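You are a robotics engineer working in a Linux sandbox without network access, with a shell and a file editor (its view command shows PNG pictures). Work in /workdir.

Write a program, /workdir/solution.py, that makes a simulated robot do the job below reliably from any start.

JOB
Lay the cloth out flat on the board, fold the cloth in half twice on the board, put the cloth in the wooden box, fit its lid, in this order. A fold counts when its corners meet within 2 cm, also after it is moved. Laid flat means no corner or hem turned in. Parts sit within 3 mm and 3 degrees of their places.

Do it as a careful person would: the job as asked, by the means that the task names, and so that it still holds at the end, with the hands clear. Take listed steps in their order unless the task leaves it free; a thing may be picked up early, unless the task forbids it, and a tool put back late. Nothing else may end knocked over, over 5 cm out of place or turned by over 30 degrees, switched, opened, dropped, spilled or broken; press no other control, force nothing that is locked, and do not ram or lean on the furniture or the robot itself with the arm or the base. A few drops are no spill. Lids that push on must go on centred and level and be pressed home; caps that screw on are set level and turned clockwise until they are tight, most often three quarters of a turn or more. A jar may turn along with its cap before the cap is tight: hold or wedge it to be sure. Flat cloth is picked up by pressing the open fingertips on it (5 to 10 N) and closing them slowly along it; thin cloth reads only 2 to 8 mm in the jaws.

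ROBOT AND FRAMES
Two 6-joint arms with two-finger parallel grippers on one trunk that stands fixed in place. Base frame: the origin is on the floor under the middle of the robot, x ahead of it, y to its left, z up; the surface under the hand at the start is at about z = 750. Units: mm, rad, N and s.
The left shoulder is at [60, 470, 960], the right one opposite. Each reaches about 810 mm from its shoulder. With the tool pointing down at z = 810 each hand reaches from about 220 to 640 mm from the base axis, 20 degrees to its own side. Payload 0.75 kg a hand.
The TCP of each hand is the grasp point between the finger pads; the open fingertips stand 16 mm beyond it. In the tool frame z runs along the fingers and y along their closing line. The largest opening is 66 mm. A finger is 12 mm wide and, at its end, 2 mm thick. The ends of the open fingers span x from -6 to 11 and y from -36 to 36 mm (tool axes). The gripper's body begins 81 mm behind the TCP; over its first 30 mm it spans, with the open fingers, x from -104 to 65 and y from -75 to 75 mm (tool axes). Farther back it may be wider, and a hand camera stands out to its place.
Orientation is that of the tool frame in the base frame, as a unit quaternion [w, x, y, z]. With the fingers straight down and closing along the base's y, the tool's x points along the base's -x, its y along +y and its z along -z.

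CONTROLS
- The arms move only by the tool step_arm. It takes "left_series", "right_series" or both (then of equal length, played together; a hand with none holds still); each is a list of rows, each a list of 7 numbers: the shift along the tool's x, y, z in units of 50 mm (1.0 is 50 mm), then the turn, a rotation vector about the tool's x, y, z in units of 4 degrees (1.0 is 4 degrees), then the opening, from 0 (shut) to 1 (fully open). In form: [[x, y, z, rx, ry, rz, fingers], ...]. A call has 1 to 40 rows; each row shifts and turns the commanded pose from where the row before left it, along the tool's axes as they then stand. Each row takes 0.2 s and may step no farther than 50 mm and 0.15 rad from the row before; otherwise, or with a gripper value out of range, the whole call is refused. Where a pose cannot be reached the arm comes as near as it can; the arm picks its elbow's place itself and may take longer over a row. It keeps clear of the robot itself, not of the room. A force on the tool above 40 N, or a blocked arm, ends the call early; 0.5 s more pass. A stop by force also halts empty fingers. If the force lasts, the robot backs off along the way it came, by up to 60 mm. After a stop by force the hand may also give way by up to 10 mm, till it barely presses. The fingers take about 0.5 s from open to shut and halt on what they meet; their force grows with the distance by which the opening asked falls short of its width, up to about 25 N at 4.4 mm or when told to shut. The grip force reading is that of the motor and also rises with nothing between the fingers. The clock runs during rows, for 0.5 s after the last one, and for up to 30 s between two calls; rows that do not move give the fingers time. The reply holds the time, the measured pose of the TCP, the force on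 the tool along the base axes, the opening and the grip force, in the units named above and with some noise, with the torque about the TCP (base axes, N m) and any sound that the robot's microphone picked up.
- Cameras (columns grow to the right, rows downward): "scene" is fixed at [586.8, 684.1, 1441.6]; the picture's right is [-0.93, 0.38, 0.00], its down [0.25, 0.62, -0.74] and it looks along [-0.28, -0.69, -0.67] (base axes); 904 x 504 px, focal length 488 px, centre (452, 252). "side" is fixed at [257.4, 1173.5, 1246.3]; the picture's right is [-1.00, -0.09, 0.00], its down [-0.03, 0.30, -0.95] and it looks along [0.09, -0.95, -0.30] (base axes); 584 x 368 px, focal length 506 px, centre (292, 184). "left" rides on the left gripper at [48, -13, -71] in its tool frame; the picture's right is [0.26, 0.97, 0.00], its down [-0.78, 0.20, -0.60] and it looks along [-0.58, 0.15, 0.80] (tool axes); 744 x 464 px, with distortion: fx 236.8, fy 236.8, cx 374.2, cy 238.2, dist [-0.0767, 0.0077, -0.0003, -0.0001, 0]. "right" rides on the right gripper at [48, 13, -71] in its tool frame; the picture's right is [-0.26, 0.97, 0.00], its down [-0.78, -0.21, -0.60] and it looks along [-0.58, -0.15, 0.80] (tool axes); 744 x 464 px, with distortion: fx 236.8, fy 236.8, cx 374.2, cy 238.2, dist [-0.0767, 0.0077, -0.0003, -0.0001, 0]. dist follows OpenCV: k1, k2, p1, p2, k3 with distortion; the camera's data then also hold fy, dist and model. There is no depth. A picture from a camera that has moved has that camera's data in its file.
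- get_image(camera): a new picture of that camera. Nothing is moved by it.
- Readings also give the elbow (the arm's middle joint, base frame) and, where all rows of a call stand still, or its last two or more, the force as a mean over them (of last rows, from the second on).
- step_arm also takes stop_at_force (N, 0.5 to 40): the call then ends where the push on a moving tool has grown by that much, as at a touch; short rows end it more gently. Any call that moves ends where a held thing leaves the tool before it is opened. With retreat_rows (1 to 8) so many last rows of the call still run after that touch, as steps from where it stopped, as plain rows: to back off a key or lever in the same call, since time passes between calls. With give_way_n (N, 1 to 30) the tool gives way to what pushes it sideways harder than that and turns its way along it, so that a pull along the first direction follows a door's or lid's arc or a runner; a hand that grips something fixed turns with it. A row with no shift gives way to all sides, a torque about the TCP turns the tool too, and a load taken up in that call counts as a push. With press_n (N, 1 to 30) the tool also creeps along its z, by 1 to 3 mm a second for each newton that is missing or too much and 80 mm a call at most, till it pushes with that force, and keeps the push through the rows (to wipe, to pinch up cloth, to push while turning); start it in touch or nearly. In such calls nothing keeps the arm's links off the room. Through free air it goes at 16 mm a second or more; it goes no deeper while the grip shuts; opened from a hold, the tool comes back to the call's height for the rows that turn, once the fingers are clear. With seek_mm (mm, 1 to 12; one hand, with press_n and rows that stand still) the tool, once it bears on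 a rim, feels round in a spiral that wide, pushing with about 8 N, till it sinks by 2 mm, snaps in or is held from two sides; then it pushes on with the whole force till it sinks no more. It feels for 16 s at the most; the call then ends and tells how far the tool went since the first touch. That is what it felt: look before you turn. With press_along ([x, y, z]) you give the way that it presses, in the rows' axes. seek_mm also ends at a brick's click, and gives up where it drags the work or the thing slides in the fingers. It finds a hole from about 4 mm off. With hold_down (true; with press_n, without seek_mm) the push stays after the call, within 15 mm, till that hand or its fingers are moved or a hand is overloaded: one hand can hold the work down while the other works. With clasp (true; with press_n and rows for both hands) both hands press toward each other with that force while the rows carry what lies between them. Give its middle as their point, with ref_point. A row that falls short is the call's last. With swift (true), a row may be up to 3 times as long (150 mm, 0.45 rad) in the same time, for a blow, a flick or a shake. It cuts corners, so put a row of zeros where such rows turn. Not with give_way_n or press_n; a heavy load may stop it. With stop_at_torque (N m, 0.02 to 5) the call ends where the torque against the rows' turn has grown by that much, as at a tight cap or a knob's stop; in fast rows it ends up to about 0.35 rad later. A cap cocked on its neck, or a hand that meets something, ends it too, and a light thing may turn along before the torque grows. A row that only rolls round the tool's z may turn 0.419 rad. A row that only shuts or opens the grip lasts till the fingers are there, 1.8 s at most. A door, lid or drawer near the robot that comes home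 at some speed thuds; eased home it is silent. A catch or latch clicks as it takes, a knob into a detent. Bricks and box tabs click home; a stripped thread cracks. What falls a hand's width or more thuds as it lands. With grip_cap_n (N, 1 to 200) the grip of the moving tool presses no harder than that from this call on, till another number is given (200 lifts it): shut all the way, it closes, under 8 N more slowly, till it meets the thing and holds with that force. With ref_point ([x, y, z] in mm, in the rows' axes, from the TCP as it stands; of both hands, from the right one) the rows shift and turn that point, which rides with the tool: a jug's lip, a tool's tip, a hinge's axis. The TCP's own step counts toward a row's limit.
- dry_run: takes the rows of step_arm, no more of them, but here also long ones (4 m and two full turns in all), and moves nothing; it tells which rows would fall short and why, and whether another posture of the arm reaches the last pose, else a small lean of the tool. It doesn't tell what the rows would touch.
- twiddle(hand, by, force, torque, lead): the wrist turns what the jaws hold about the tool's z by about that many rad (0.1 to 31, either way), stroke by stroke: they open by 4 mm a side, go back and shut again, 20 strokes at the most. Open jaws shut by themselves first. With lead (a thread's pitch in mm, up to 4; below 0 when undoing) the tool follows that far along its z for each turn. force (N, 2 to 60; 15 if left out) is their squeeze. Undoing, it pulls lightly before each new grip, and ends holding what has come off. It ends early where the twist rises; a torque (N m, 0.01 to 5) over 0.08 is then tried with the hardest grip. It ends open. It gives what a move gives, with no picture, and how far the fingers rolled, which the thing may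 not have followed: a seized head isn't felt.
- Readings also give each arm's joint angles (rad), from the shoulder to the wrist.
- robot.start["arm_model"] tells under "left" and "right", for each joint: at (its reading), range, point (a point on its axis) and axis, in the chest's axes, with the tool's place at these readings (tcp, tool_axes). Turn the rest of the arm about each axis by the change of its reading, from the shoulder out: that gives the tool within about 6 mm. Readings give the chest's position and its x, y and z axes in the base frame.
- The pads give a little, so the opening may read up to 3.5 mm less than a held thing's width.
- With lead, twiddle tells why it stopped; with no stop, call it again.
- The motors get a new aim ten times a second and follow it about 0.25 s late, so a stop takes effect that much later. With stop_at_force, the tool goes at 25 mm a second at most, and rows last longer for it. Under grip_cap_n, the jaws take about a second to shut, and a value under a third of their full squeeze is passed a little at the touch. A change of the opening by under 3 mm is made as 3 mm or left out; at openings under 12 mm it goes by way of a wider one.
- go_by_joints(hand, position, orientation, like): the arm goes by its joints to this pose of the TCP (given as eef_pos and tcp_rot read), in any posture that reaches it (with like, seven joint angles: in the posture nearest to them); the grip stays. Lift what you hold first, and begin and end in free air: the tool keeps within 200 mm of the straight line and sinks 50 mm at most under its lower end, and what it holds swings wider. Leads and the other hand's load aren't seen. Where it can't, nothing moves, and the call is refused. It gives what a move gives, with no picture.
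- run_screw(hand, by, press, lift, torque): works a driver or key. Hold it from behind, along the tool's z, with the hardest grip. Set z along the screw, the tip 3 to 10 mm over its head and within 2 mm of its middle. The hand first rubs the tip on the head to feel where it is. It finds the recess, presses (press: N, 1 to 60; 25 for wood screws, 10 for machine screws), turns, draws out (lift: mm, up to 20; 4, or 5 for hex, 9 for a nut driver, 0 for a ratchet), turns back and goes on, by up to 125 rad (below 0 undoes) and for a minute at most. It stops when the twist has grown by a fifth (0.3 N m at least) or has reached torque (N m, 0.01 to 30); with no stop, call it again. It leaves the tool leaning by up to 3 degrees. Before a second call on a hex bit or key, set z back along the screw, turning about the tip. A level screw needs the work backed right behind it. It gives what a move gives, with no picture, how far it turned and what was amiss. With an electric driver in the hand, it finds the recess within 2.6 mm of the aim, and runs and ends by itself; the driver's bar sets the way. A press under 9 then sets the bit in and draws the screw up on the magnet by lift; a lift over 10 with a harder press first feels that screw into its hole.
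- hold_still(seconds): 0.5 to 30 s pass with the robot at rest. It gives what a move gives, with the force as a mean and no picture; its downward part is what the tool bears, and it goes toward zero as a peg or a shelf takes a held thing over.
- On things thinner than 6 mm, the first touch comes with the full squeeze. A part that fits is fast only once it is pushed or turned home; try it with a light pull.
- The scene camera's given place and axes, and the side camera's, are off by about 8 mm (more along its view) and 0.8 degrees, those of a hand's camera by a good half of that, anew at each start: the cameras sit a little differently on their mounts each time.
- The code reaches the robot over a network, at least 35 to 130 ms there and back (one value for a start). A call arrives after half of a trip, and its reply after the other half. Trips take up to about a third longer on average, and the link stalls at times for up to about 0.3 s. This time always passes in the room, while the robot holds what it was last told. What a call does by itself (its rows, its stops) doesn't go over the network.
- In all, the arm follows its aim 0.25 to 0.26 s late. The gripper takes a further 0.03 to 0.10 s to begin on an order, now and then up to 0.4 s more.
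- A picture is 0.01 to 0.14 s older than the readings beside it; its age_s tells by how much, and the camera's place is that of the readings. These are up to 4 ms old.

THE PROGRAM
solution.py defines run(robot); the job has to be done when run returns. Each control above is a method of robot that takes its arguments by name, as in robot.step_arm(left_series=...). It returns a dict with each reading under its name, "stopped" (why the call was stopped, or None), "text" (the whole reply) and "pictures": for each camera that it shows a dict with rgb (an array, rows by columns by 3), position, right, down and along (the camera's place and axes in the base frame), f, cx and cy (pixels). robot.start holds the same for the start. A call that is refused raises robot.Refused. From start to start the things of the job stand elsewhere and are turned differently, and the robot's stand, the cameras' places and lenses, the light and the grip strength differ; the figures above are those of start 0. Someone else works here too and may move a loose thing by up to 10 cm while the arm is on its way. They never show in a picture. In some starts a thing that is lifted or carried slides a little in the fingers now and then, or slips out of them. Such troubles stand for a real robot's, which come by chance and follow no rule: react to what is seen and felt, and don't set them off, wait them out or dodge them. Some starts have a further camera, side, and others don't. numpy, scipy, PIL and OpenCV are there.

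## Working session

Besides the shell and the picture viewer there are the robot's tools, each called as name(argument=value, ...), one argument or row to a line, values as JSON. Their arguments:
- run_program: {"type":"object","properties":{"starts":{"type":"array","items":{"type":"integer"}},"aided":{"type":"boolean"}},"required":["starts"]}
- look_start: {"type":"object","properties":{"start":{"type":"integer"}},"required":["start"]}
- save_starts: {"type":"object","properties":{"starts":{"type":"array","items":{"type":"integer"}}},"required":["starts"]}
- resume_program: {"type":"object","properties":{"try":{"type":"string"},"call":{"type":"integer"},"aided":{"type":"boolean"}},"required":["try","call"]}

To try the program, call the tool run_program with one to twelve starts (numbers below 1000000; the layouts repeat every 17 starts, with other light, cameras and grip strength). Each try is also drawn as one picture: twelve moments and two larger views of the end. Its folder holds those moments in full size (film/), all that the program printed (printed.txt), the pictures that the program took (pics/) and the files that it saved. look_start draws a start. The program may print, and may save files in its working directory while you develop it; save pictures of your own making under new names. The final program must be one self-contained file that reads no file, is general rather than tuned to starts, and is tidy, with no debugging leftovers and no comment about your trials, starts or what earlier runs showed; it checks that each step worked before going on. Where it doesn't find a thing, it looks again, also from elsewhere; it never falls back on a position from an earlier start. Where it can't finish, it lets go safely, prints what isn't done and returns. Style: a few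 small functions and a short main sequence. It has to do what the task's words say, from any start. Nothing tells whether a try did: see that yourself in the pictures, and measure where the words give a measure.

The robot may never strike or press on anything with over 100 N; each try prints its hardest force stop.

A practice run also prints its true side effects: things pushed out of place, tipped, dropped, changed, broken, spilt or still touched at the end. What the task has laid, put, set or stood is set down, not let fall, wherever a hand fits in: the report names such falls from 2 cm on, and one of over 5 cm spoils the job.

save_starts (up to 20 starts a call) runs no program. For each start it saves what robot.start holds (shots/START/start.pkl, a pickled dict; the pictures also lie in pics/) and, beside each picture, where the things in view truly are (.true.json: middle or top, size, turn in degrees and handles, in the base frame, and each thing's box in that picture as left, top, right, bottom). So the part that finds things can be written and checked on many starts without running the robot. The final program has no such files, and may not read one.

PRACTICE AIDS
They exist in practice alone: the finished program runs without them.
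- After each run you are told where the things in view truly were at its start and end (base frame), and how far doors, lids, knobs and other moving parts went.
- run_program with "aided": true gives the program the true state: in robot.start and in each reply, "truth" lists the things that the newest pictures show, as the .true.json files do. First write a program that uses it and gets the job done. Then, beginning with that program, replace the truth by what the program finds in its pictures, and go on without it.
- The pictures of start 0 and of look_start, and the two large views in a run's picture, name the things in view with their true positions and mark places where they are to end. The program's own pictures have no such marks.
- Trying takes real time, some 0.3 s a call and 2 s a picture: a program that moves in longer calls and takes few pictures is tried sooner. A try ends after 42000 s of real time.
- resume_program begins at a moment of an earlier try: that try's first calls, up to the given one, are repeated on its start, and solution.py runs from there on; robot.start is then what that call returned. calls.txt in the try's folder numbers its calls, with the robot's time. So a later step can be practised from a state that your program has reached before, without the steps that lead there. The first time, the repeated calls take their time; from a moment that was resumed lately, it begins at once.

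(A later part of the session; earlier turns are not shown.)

View /workdir/tmp/a.png

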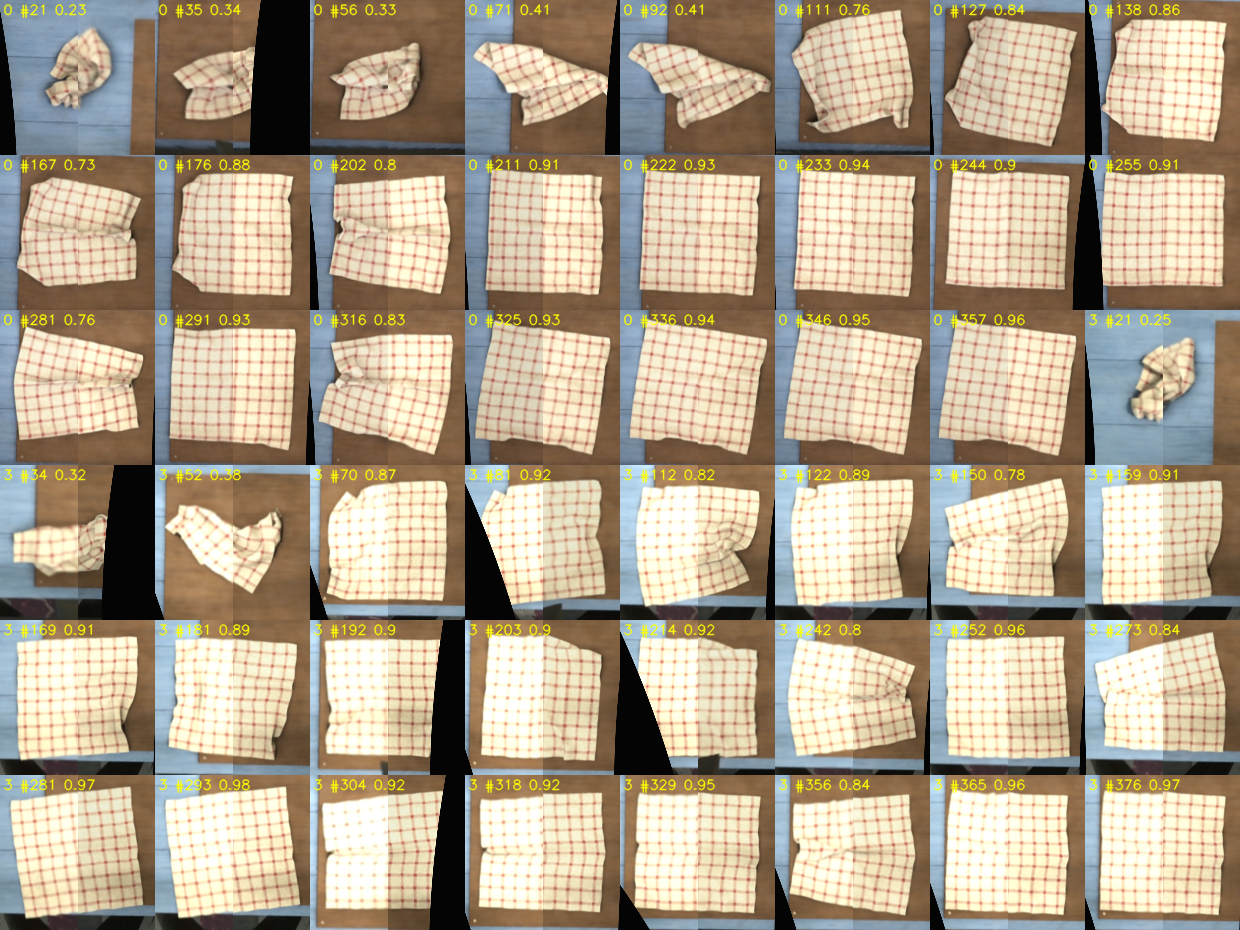

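```bash
cd /workdir && wc -l src/*.py
```

```text
   87 src/a_head.py
  130 src/b_arm.py
  131 src/c_view.py
  157 src/d_rig.py
  128 src/e_sight.py
  416 src/f_cloth.py
  177 src/g_fold.py
  118 src/h_box.py
   49 src/i_main.py
 1393 total
```

```bash
cd /workdir && cat src/a_head.py src/b_arm.py src/c_view.py src/d_rig.py
```

```text
"""Spread a cloth on the board, fold it twice, put it in the wooden box and fit the lid.

Lengths are in mm and angles in rad, in the base frame. A hand's pose is the point between
its fingertips and the tool's rotation matrix.
"""
from collections import namedtuple
from contextlib import contextmanager, suppress
from itertools import combinations, permutations, product, zip_longest

import cv2
import numpy as np
from scipy import ndimage
from scipy.optimize import least_squares
from scipy.spatial.transform import Rotation
from scipy.special import expit

BOARD, BOARD_HEIGHT = 420.0, 6.0
CLOTH, NEARLY_OPEN = 315.0, .78
BOX, BOX_HEIGHT, BOX_DEPTH = 216.0, 45.0, 39.0
LID_HEIGHT, LID_PLATE, KNOB = 14.0, 7.0, 28.0
UPPER_ARM, FOREARM, HAND, FINGER = np.array([59.55, 0.0, 300.0]), 300.0, 215.7, 16.0
X, Y, UP = np.eye(3)
DEG, QUARTER = np.pi / 180, np.pi / 2

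Square = namedtuple("Square", "centre yaw")
Corner = namedtuple("Corner", "place inward merit", defaults=(1.0,))
Step = namedtuple("Step", "tip rot opening", defaults=(None, None, None))


class Trouble(Exception):
    """A step could not be done as planned."""


# ---------------------------------------------------------------- geometry

def turn(vector):
    return cv2.Rodrigues(np.asarray(vector, float))[0]


def turn_between(first, second):
    return Rotation.from_matrix(first.T @ second).as_rotvec()


def length(vectors):
    return np.linalg.norm(vectors, axis=-1)


def mix(first, second, share):
    return first + (second - first) * share


def heading(angle):
    return np.array([np.cos(angle), np.sin(angle), 0.0])


def bearing(vector):
    return np.arctan2(vector[1], vector[0])


def wrap(angle, period=2 * np.pi):
    return (angle + period / 2) % period - period / 2


def place_on(square, ahead, left, up=0.0):
    """A point given from the middle of a square, along its sides."""
    return square.centre + turn(UP * square.yaw) @ np.array([ahead, left, up], float)


def within(square, points):
    """Points as seen from the middle of a square: ahead, left and up."""
    return (points - square.centre) @ turn(UP * square.yaw)


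def off_centre(square, points):
    """How far points lie from the middle of a square, along whichever of its sides that is farther."""
    return abs(within(square, points))[..., :2].max(-1)


def shifted(steps, shift):
    return {arm: Step(step.tip + shift, step.rot) for arm, step in steps.items()}


def pointing(yaw, lean=0.0):
    """Fingers down with the camera facing yaw, and the fingertips leant that way."""
    return turn(UP * yaw) @ turn(-Y * lean) @ np.diag([-1.0, 1.0, -1.0])


# ---------------------------------------------------------------- arms

class Arm:
    """Kinematics of one arm, with the errors of its joints, its foot and its camera."""

    SPREAD = np.r_[np.array([1, .5, .5, 3, 3, 4]) * DEG, 6, 4, 3, 6, 6, 6, [.5 * DEG] * 3, .01, 2, 2]
    BODY = np.array([(x, y * side, z) for side in (1, -1) for x, y, z in (
        (0, 40, 0), (0, 68, -80), (-30, 76, -97), (30, 76, -97), (-104, 25, -100), (68, 25, -90))])

    def __init__(self, name, reading):
        self.name, self.side = name, 1 if name == "left" else -1
        self.shoulder = np.array([60.0, 470.0 * self.side, 960.0])
        self.error = np.zeros(len(self.SPREAD))
        self.read(reading)
        self.aim, self.opening = None, 1.0
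        self.goal = Step(*self.pose())
        picture = reading["pictures"][name]
        self.mount = (self.goal.rot.T @ (picture["position"] - self.goal.tip),
                      self.goal.rot.T @ camera_axes(picture))

    def read(self, reading):
        self.joints = np.delete(reading[self.name + "_joint angles"], 2)
        self.joints[[0, 3, 5]] *= -self.side
        self.planned = self.joints
        self.width = reading[self.name + "_width"]
        self.squeeze = reading[self.name + "_grasp_force"]

    @property
    def holding(self):
        return self.opening == 0 and self.width > .7

    def forward(self, q):
        upper = turn(UP * q[0]) @ turn(Y * q[1])
        fore = upper @ turn(Y * (q[2] - QUARTER))
        rot = fore @ turn(X * q[3]) @ turn(Y * q[4]) @ turn(X * q[5]) @ turn(Y * QUARTER)
        return self.shoulder + upper @ UPPER_ARM + fore[:, 0] * FOREARM + rot[:, 2] * HAND, rot

    def pose(self, joints=None):
        """The true pose at these joint readings."""
        tip, rot = self.forward((self.joints if joints is None else joints) + self.error[:6])
        return tip + self.error[6:9], rot

    def solve(self, tip, rot):
        """The joint readings at a true pose; NaN where it is too far."""
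        wrist = tip - self.error[6:9] - rot[:, 2] * HAND - self.shoulder
        out, far, upper = length(wrist[:2]), length(wrist), length(UPPER_ARM)
        if far > upper + FOREARM:
            return np.full(6, np.nan)
        lean = np.arctan2(out, wrist[2])
        lean -= np.arccos((upper ** 2 + far ** 2 - FOREARM ** 2) / (2 * upper * far))
        dip = np.arctan2(upper * np.cos(lean) - wrist[2], out - upper * np.sin(lean))
        lean -= np.arctan2(UPPER_ARM[0], UPPER_ARM[2])
        m = (turn(UP * bearing(wrist)) @ turn(Y * dip)).T @ rot @ turn(-Y * QUARTER)
        return np.array([bearing(wrist), lean, dip - lean + QUARTER, np.arctan2(m[1, 0], -m[2, 0]),
                         np.arccos(m[0, 0]), np.arctan2(m[0, 1], m[0, 2])]) - self.error[:6]

    def reaches(self, tip, rot):
        """Whether the joints allow a pose and the hand keeps off the robot's base plate."""
        q = self.solve(tip, rot)
        body = tip + self.BODY @ rot.T
        over_plate = (body[:, 0] < 178) & (abs(body[:, 1]) < 660) & (body[:, 2] < 852)
        return bool(q[1] < 1.19 and .55 < q[2] < 2.9 and abs(q[3]) < 2.9 and .25 < q[4] < 2.12
                    and abs(q[5]) < 2.95 and not over_plate.any())

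    def step_to(self, tip, rot, opening=None, back=0.0):
        """A step to this pose, or back from it along the fingers, which lean as far as the arm's reach asks."""
        axis = heading(bearing(tip - self.shoulder) - QUARTER)
        for angle in sorted(np.arange(-30, 76, 3) * DEG, key=abs):
            leant = turn(axis * angle) @ rot
            if self.reaches(tip - leant[:, 2] * back, leant):
                return Step(tip - leant[:, 2] * back, leant, opening)
        raise Trouble(f"the {self.name} hand does not reach {np.round(tip)}")

    def level_step(self, tip, yaw, opening, slack=0, least=0):
        """A step to tip with both fingertips level, facing within slack degrees of yaw; or None."""
        leans = range(least or -36, 46, 3)
        for lean, off in sorted(product(leans, range(-slack, slack + 1, 10)),
                                key=lambda choice: abs(choice[0] - 5) + abs(choice[1])):
            rot = pointing(yaw + off * DEG, lean * DEG)
            if all(self.reaches(tip + UP * up, rot) for up in (-8, 60)):
                return Step(tip, rot, opening)
        return None

    @staticmethod
    def lag(joints, motion):
        """How far friction and weight keep the joints behind their aim in a motion."""
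        forward = np.array([.15, -.1 - .5 * joints[1], .13, .2, .13, .2])
        backward = -np.array([.15, 1.34 + 1.3 * joints[1], .9, .2, .35, .2])
        return mix(backward, forward, np.clip(.5 + motion / (.3 * DEG), 0, 1)) * DEG

    def rows(self, aims):
        """The rows of step_arm that lead through these joint angles."""
        poses = [self.forward(aim) for aim in aims]
        return np.array([[*(b - a - (b_rot - a_rot)[:, 2] * FINGER) @ a_rot / 50,
                          *turn_between(a_rot, b_rot) / (4 * DEG), self.opening]
                         for (a, a_rot), (b, b_rot) in zip(poses, poses[1:])])

    def rows_needed(self, step, speed):
        if step.tip is None:
            return 1
        rows = self.rows(np.linspace(self.planned, self.solve(step.tip, step.rot), 7))
        return int(6 * max(length(rows[:, :3]).max() * 250 / speed, length(rows[:, 3:6]).max() / 1.9) + 1.6)

    def rows_to(self, step, count):
        """Make a step the new goal. Gives its rows, which take up the lag as early as they can."""
        opening, aims = self.opening, [self.aim] * (count + 1)
        self.opening = opening if step.opening is None else step.opening
        if step.tip is not None:
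            start, self.planned, self.goal = self.planned, self.solve(step.tip, step.rot), step
            lags = self.aim - start, self.lag(self.planned, self.planned - start)
            for ramp in range(1, count + 1):
                aims = np.linspace(start, self.planned, count + 1)
                aims += mix(*lags, np.minimum(np.arange(count + 1) / ramp, 1)[:, None])
                if (length(self.rows(aims)[:, :6].reshape(-1, 2, 3)) < (1, 2.14)).all():
                    break
        self.aim, rows = aims[-1], self.rows(aims)
        rows[:, 6] = np.linspace(opening, self.opening, count + 1)[1:]
        return rows.tolist()

    def view(self, picture, joints=None):
        """A picture of this hand's camera, placed where the camera truly is."""
        tip, rot = self.pose(joints)
        place, axes = self.mount
        place = place + self.error[9:12]
        edges = [np.cross(Y, 12 * X - place)]
        edges += [np.cross([24, 0, 60], [8, 29 * side, 0] - place) * side for side in (1, -1)]
        return View(picture, tip + rot @ place, rot @ turn(self.error[12:15]) @ axes, self.error[15:],
                    rot @ np.transpose(edges))


# ---------------------------------------------------------------- pictures

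def camera_axes(picture):
    axes = np.column_stack([picture[key] for key in ("right", "down", "along")])
    return Rotation.from_matrix(axes).as_matrix()


def developed(picture):
    return dict(picture, smooth=cv2.GaussianBlur(picture["rgb"].astype(np.float32), (0, 0), .7) + 4)


def warmth(colours):
    """Clearly positive on wood and on the board, clearly negative on the blue table."""
    return np.log(colours[..., 0] / colours[..., 2])


class View:
    """A picture with the place, axes and lens of its camera."""

    def __init__(self, picture, place, axes, lens_error=(0, 0, 0), fingers=-np.outer(UP, [1, 1, 1])):
        self.image, self.place, self.axes, self.fingers = picture["smooth"], place, axes, fingers
        self.focal = np.array([picture["f"], picture.get("fy", picture["f"])]) * (1 + lens_error[0])
        self.middle = np.array([picture["cx"], picture["cy"]]) - .5 + lens_error[1:]
        self.distortion = np.array(picture.get("dist", np.zeros(5)), float)

    def pixels(self, points):
        seen = (points - self.place) @ self.axes
        x, y = np.moveaxis(seen[..., :2] / np.maximum(seen[..., 2:], 1.0), -1, 0)
        k1, k2, p1, p2, k3 = self.distortion
        r2 = np.minimum(x * x + y * y, 9)
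        scale = 1 + r2 * (k1 + r2 * (k2 + r2 * k3)) + 2 * (p1 * y + p2 * x) * (r2 < 9)
        return np.stack([x * scale + p2 * r2, y * scale + p1 * r2], -1) * self.focal + self.middle

    def colours(self, pixels):
        """Colours at a 2-D array of pixels; black outside the picture."""
        pixels = np.clip(pixels, -9, 4000).astype(np.float32)
        return cv2.remap(self.image, pixels, None, cv2.INTER_LINEAR, borderValue=(4, 4, 4))

    def shows(self, points):
        """Whether points are in the picture, and before the open fingers or between them."""
        pixels = self.pixels(points)
        inside = (pixels > 2) & (pixels < np.array(self.image.shape[1::-1]) - 3)
        free = (points - self.place) @ self.fingers > 0
        return inside.all(-1) & (free[..., 0] | free[..., 1:].all(-1))


def slab_outline(square, size, height, eye):
    """Points on the outline of a square slab as seen from eye, and the outline's direction there."""
    points, ways = [], []
    for out in (heading(square.yaw + k * QUARTER) for k in range(4)):
        middle, way = square.centre + out * size / 2, np.cross(UP, out)
        middle = middle - UP * height * ((eye - middle) @ out > 0)
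        points += [middle + way * size * share for share in np.linspace(-.46, .46, 24)]
        ways += [way] * 24
    return np.array(points), np.array(ways)


def find_edges(view, points, ways, reach):
    """Where brown first gives way to blue across an expected outline: found, pixels, normals."""
    pixels = view.pixels(points)
    along = view.pixels(points + ways) - pixels
    normals = along[:, ::-1] * [-1, 1] / (length(along)[:, None] + 1e-9)
    offsets = np.arange(-reach - 3, reach + 3.1, .5)
    colours = view.colours(pixels[:, None] + offsets[:, None] * normals[:, None])
    warm, tint = warmth(colours), colours[..., 0] - colours[..., 2]
    crossing = (warm[:, :-12] > .3) & (warm[:, 12:] < -.17)
    crossing &= np.arange(crossing.shape[1]) < crossing.argmax(1)[:, None] + 12
    fall = (tint[:, 4:-8] - tint[:, 8:-4]) * crossing
    first = fall.argmax(1)
    profile = np.take_along_axis(tint, first[:, None] + np.arange(13), 1)
    brown = np.clip((profile - profile[:, -1:]) / (profile[:, :1] - profile[:, -1:] + 1e-6), 0, 1)
    shift = offsets[first] + (brown.sum(1) - .5) / 2
    return fall.max(1) > 3, pixels + shift[:, None] * normals, normals


def fit_outlines(model, size, reaches, extra=lambda: ()):
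    """Fit the size unknowns of model, which gives (view, points, ways) for each picture.

    The unknowns are in units of their expected spread. Gives them and the edge points that agree.
    """
    def misses(x):
        return np.concatenate([((view.pixels(points) - pixels) * normals).sum(1)[found]
                               for (view, points, _), (found, pixels, normals) in zip(model(x), edges)])

    def cost(x):
        miss = misses(x) * 8 / reach
        return np.r_[np.sign(miss) * np.sqrt(np.log1p(miss ** 2)), extra(), x]

    x = np.zeros(size)
    for reach in reaches:
        edges = [find_edges(*outline, reach) for outline in model(x)]
        x = least_squares(cost, x, max_nfev=12).x
    return x, int((abs(misses(x)) < 1.5).sum())


def ground(centre, yaw, half, pitch):
    """A level grid of points; its first index runs along yaw and its second to the left of that."""
    line = np.arange(-half, half + 1, pitch, dtype=float)
    return centre + line[:, None, None] * heading(yaw) + line[:, None] * heading(yaw + QUARTER)


def find_square(view, around, half, size, allowed=lambda points: True):
    """The square of this size that is most brown within and most blue around, and its score."""
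    best, inner = (-np.inf, None), int(size / 5) | 1
    for yaw in np.arange(0, 90, 3) * DEG:
        points = ground(around, yaw, half, 5)
        colours = view.colours(view.pixels(points))
        brown = (warmth(colours) > .3) & (colours[..., 0] > 1.12 * colours[..., 1]) & allowed(points)
        blue = (warmth(colours) < -.17).astype(float)
        rim = [ndimage.uniform_filter(blue, n) * n * n for n in (inner + 6, inner)]
        score = ndimage.uniform_filter(brown - blue, inner) + .5 * (rim[0] - rim[1]) / (12 * inner + 36)
        if score.max() > best[0]:
            best = score.max(), Square(points.reshape(-1, 3)[score.argmax()], yaw)
    return best


def fingertip_pixels(views, expected):
    """The inner end of each open finger: the peak of what stays colourless in all these pictures."""
    colour = np.mean([np.ptp(view.image, axis=2) for view in views], 0)
    parts = ndimage.label(colour < .45 * np.median(colour[:150]))[0]
    across = (expected[1] - expected[0]) / length(expected[1] - expected[0])
    found = []
    for (column, row), inward in zip(expected.astype(int) - 45, (across, -across)):
        window = parts[row:row + 90, column:column + 90]
        finger = np.argwhere(window == np.bincount(window.ravel(), minlength=2)[1:].argmax() + 1)[:, ::-1]
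        if not len(finger):
            return None
        found.append(finger[(finger @ (across[::-1] * [1, -1] + .7 * inward)).argmax()] + (column, row))
    return np.array(found)


# ---------------------------------------------------------------- moving

class Rig:
    """The robot: moves both arms together and takes pictures."""

    def __init__(self, robot):
        self.robot = robot
        self.arms = self.left, self.right = [Arm(name, robot.start) for name in ("left", "right")]
        self.scene_error, self.board = np.zeros(6), None

    def picture(self, camera):
        return developed(self.robot.get_image(camera=camera)["pictures"][camera])

    def scene(self, picture=None):
        picture = picture or self.picture("scene")
        return View(picture, picture["position"] + self.scene_error[:3],
                    turn(self.scene_error[3:]) @ camera_axes(picture))

    def look(self, arm):
        return arm.view(self.picture(arm.name))

    def read(self, reading):
        for arm in (self.left, self.right):
            arm.read(reading)
        return reading["stopped"] or ("a hand fell short" if "out of reach" in reading["text"] else None)

    def anchor(self, arm):
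        """Rows count from the commanded pose: make that the pose at which the hand stands."""
        arm.aim = arm.joints + arm.lag(arm.joints, 0)
        tip, rot = arm.forward(arm.aim)
        like = np.insert(arm.aim * np.where([1, 0, 0, 1, 0, 1], -arm.side, 1), 2, 0)
        try:
            self.read(self.robot.go_by_joints(
                hand=arm.name, position=(tip - rot[:, 2] * FINGER).tolist(), like=like.tolist(),
                orientation=np.roll(Rotation.from_matrix(rot).as_quat(), 1).tolist()))
        except self.robot.Refused as refusal:
            print("going on from the pose as read:", refusal)

    def move(self, paths, speed=220.0, tries=3, **options):
        """Take each hand along its steps, all in time with each other."""
        loaded = [arm for arm in paths if arm.holding and all(not step.opening for step in paths[arm])]
        for arm, steps in paths.items():
            if any(step.tip is not None and np.isnan(arm.solve(*step[:2])).any() for step in steps):
                raise Trouble(f"the way is out of the {arm.name} hand's reach")
            if arm.aim is None:
                self.anchor(arm)
        rows = {arm: [] for arm in paths}
        for steps in zip_longest(*paths.values(), fillvalue=Step()):
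            count = max(arm.rows_needed(step, speed) for arm, step in zip(paths, steps))
            for arm, step in zip(paths, steps):
                rows[arm] += arm.rows_to(step, count)
        for first in range(0, len(rows[arm]), 40):
            series = {arm.name + "_series": rows[arm][first:first + 40] for arm in paths}
            stopped = self.read(self.robot.step_arm(**series, **options))
            if stopped:
                break
        if stopped or "press_n" in options:
            for arm in paths:
                arm.aim, arm.goal = None, Step(*arm.pose())
        if not all(arm.holding for arm in loaded):
            raise Trouble("a hand lost its hold")
        if stopped:
            # The stop for a lost load also comes when only a loose layer of cloth leaves the fingers.
            if tries == 1 or not ("left the tool" in stopped or "fell short" in stopped):
                raise Trouble(stopped)
            passed = np.argmin([length(step.tip - arm.goal.tip) for step in paths[arm] if step.tip is not None] or 0)
            self.move({arm: steps[passed:] for arm, steps in paths.items()}, speed, tries - 1)

    def carry(self, *targets, speed=200.0, **options):
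        """Take the hands through these targets as if a bar joined them."""
        arms = list(targets[0])
        paths = {arm: [] for arm in arms}
        for start, end in zip([{arm: arm.goal for arm in arms}, *targets], targets):
            tips = np.array([[target[arm].tip for arm in arms] for target in (start, end)])
            middles = tips.mean(1)
            spokes = tips - middles[:, None]
            swing = wrap(bearing(spokes[1, 0]) - bearing(spokes[0, 0]))
            turns = {arm: turn_between(start[arm].rot, end[arm].rot) for arm in arms}
            count = max(*length(tips[1] - tips[0]) / 60, *length(list(turns.values())) / .35)
            for share in np.linspace(0, 1, int(count) + 2)[1:]:
                for arm, first, last in zip(arms, *spokes):
                    spoke = turn(UP * swing * share) @ mix(first, turn(-UP * swing) @ last, share)
                    rot = start[arm].rot @ turn(turns[arm] * share)
                    paths[arm].append(arm.step_to(mix(*middles, share) + spoke, rot))
        self.move(paths, speed, **options)

    def press(self, holds, force, openings, slides=None, **options):
        """Press down while the fingers go through these openings. Till they are shut, each row slides the hand."""
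        series = {arm.name + "_series": [
            [*(slides[arm] @ hold.rot / 50 if slides and opening else (0, 0, 0)), 0, 0, 0,
             min(opening, hold.opening or 1)] for opening in openings] for arm, hold in holds.items()}
        along = -np.mean([arm.pose()[1][2] for arm in holds], 0)
        stopped = self.read(self.robot.step_arm(**series, press_n=force, press_along=along.tolist(), **options))
        for arm, rows in zip(holds, series.values()):
            arm.aim, arm.goal, arm.opening = None, Step(*arm.pose()), rows[-1][6]
        return stopped

    def feel_board(self, arms):
        """Correct the height of hands whose fingertips are pressed on the board."""
        for arm in arms:
            if off_centre(self.board, arm.goal.tip) < BOARD / 2 - 20:
                arm.error[8] += np.clip(self.board.centre[2] + 1.5 - arm.goal.tip[2], -5, 5) / 2

    def rise(self, arm):
        """A step straight up, clear of what stands on the table."""
        return arm.step_to(arm.goal.tip + UP * max(self.board.centre[2] + 120 - arm.goal.tip[2], 0), arm.goal.rot)

    def park(self, arms):
        """Take these hands out of the way, each to its own side."""
        if arms:
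            self.move({arm: [self.rise(arm), arm.step_to(arm.shoulder + [300, 60 * arm.side, 70], pointing(0))]
                       for arm in arms})

    def grip(self, arms, opening):
        self.move({arm: [Step(opening=opening)] for arm in arms})


def calibrate(rig):
    """Find the board, and fit the errors of the arms and cameras to its edges seen from many sides."""
    scene = rig.picture("scene")
    score, rough = find_square(rig.scene(scene), np.array([400.0, -150.0, 746.0]), 850, BOARD)
    if score < .7:
        raise Trouble("the board is not in view")
    rough = Square(rough.centre, wrap(rough.yaw + 20 * DEG, QUARTER) - 20 * DEG)
    rig.arms = [arm for arm in rig.arms if length(rough.centre - arm.shoulder) < 900]
    shots = []
    for ahead, out, up, yaw, lean in ((-60, 230, 260, 30, -10), (-90, 190, 150, -10, -5), (0, 330, 230, 85, 5),
                                      (90, 270, 190, 130, 5), (40, 200, 290, 80, -5)):
        rig.move({arm: [arm.step_to(place_on(rough, ahead, out * arm.side, up),
                                    pointing(rough.yaw - yaw * DEG * arm.side, lean * DEG), 1.0), Step(), Step()]
                  for arm in rig.arms})
        shots += [(arm, rig.picture(arm.name), arm.joints) for arm in rig.arms]

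    def finger_ends(arm):
        picture, joints = next(shot[1:] for shot in shots if shot[0] is arm)
        tip, rot = arm.pose(joints)
        return arm.view(picture, joints).pixels(tip + np.array([[8, -33.4, 0], [8, 33.4, 0]]) @ rot.T)

    def finger_misses():
        return 2 * np.ravel([finger_ends(arm) - seen for arm, seen in ends.items() if seen is not None])

    def model(x):
        rig.board = Square(rough.centre + x[:3] * 25, rough.yaw + x[3] * 3 * DEG)
        rig.scene_error = x[4:10] * np.repeat([10, .8 * DEG], 3)
        for arm, error in zip(rig.arms, x[10:].reshape(len(rig.arms), -1)):
            arm.error = error * Arm.SPREAD
        views = [rig.scene(scene)] + [arm.view(picture, joints) for arm, picture, joints in shots]
        return [(view, *slab_outline(rig.board, BOARD, BOARD_HEIGHT, view.place)) for view in views]

    ends = {arm: fingertip_pixels([arm.view(*shot[1:]) for shot in shots if shot[0] is arm], finger_ends(arm))
            for arm in rig.arms}
    x, agreeing = fit_outlines(model, 10 + len(Arm.SPREAD) * len(rig.arms), (45, 25, 10, 4), finger_misses)
    model(x)
    if agreeing < 25 * len(shots):
        raise Trouble("the cameras do not agree on the board")
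```

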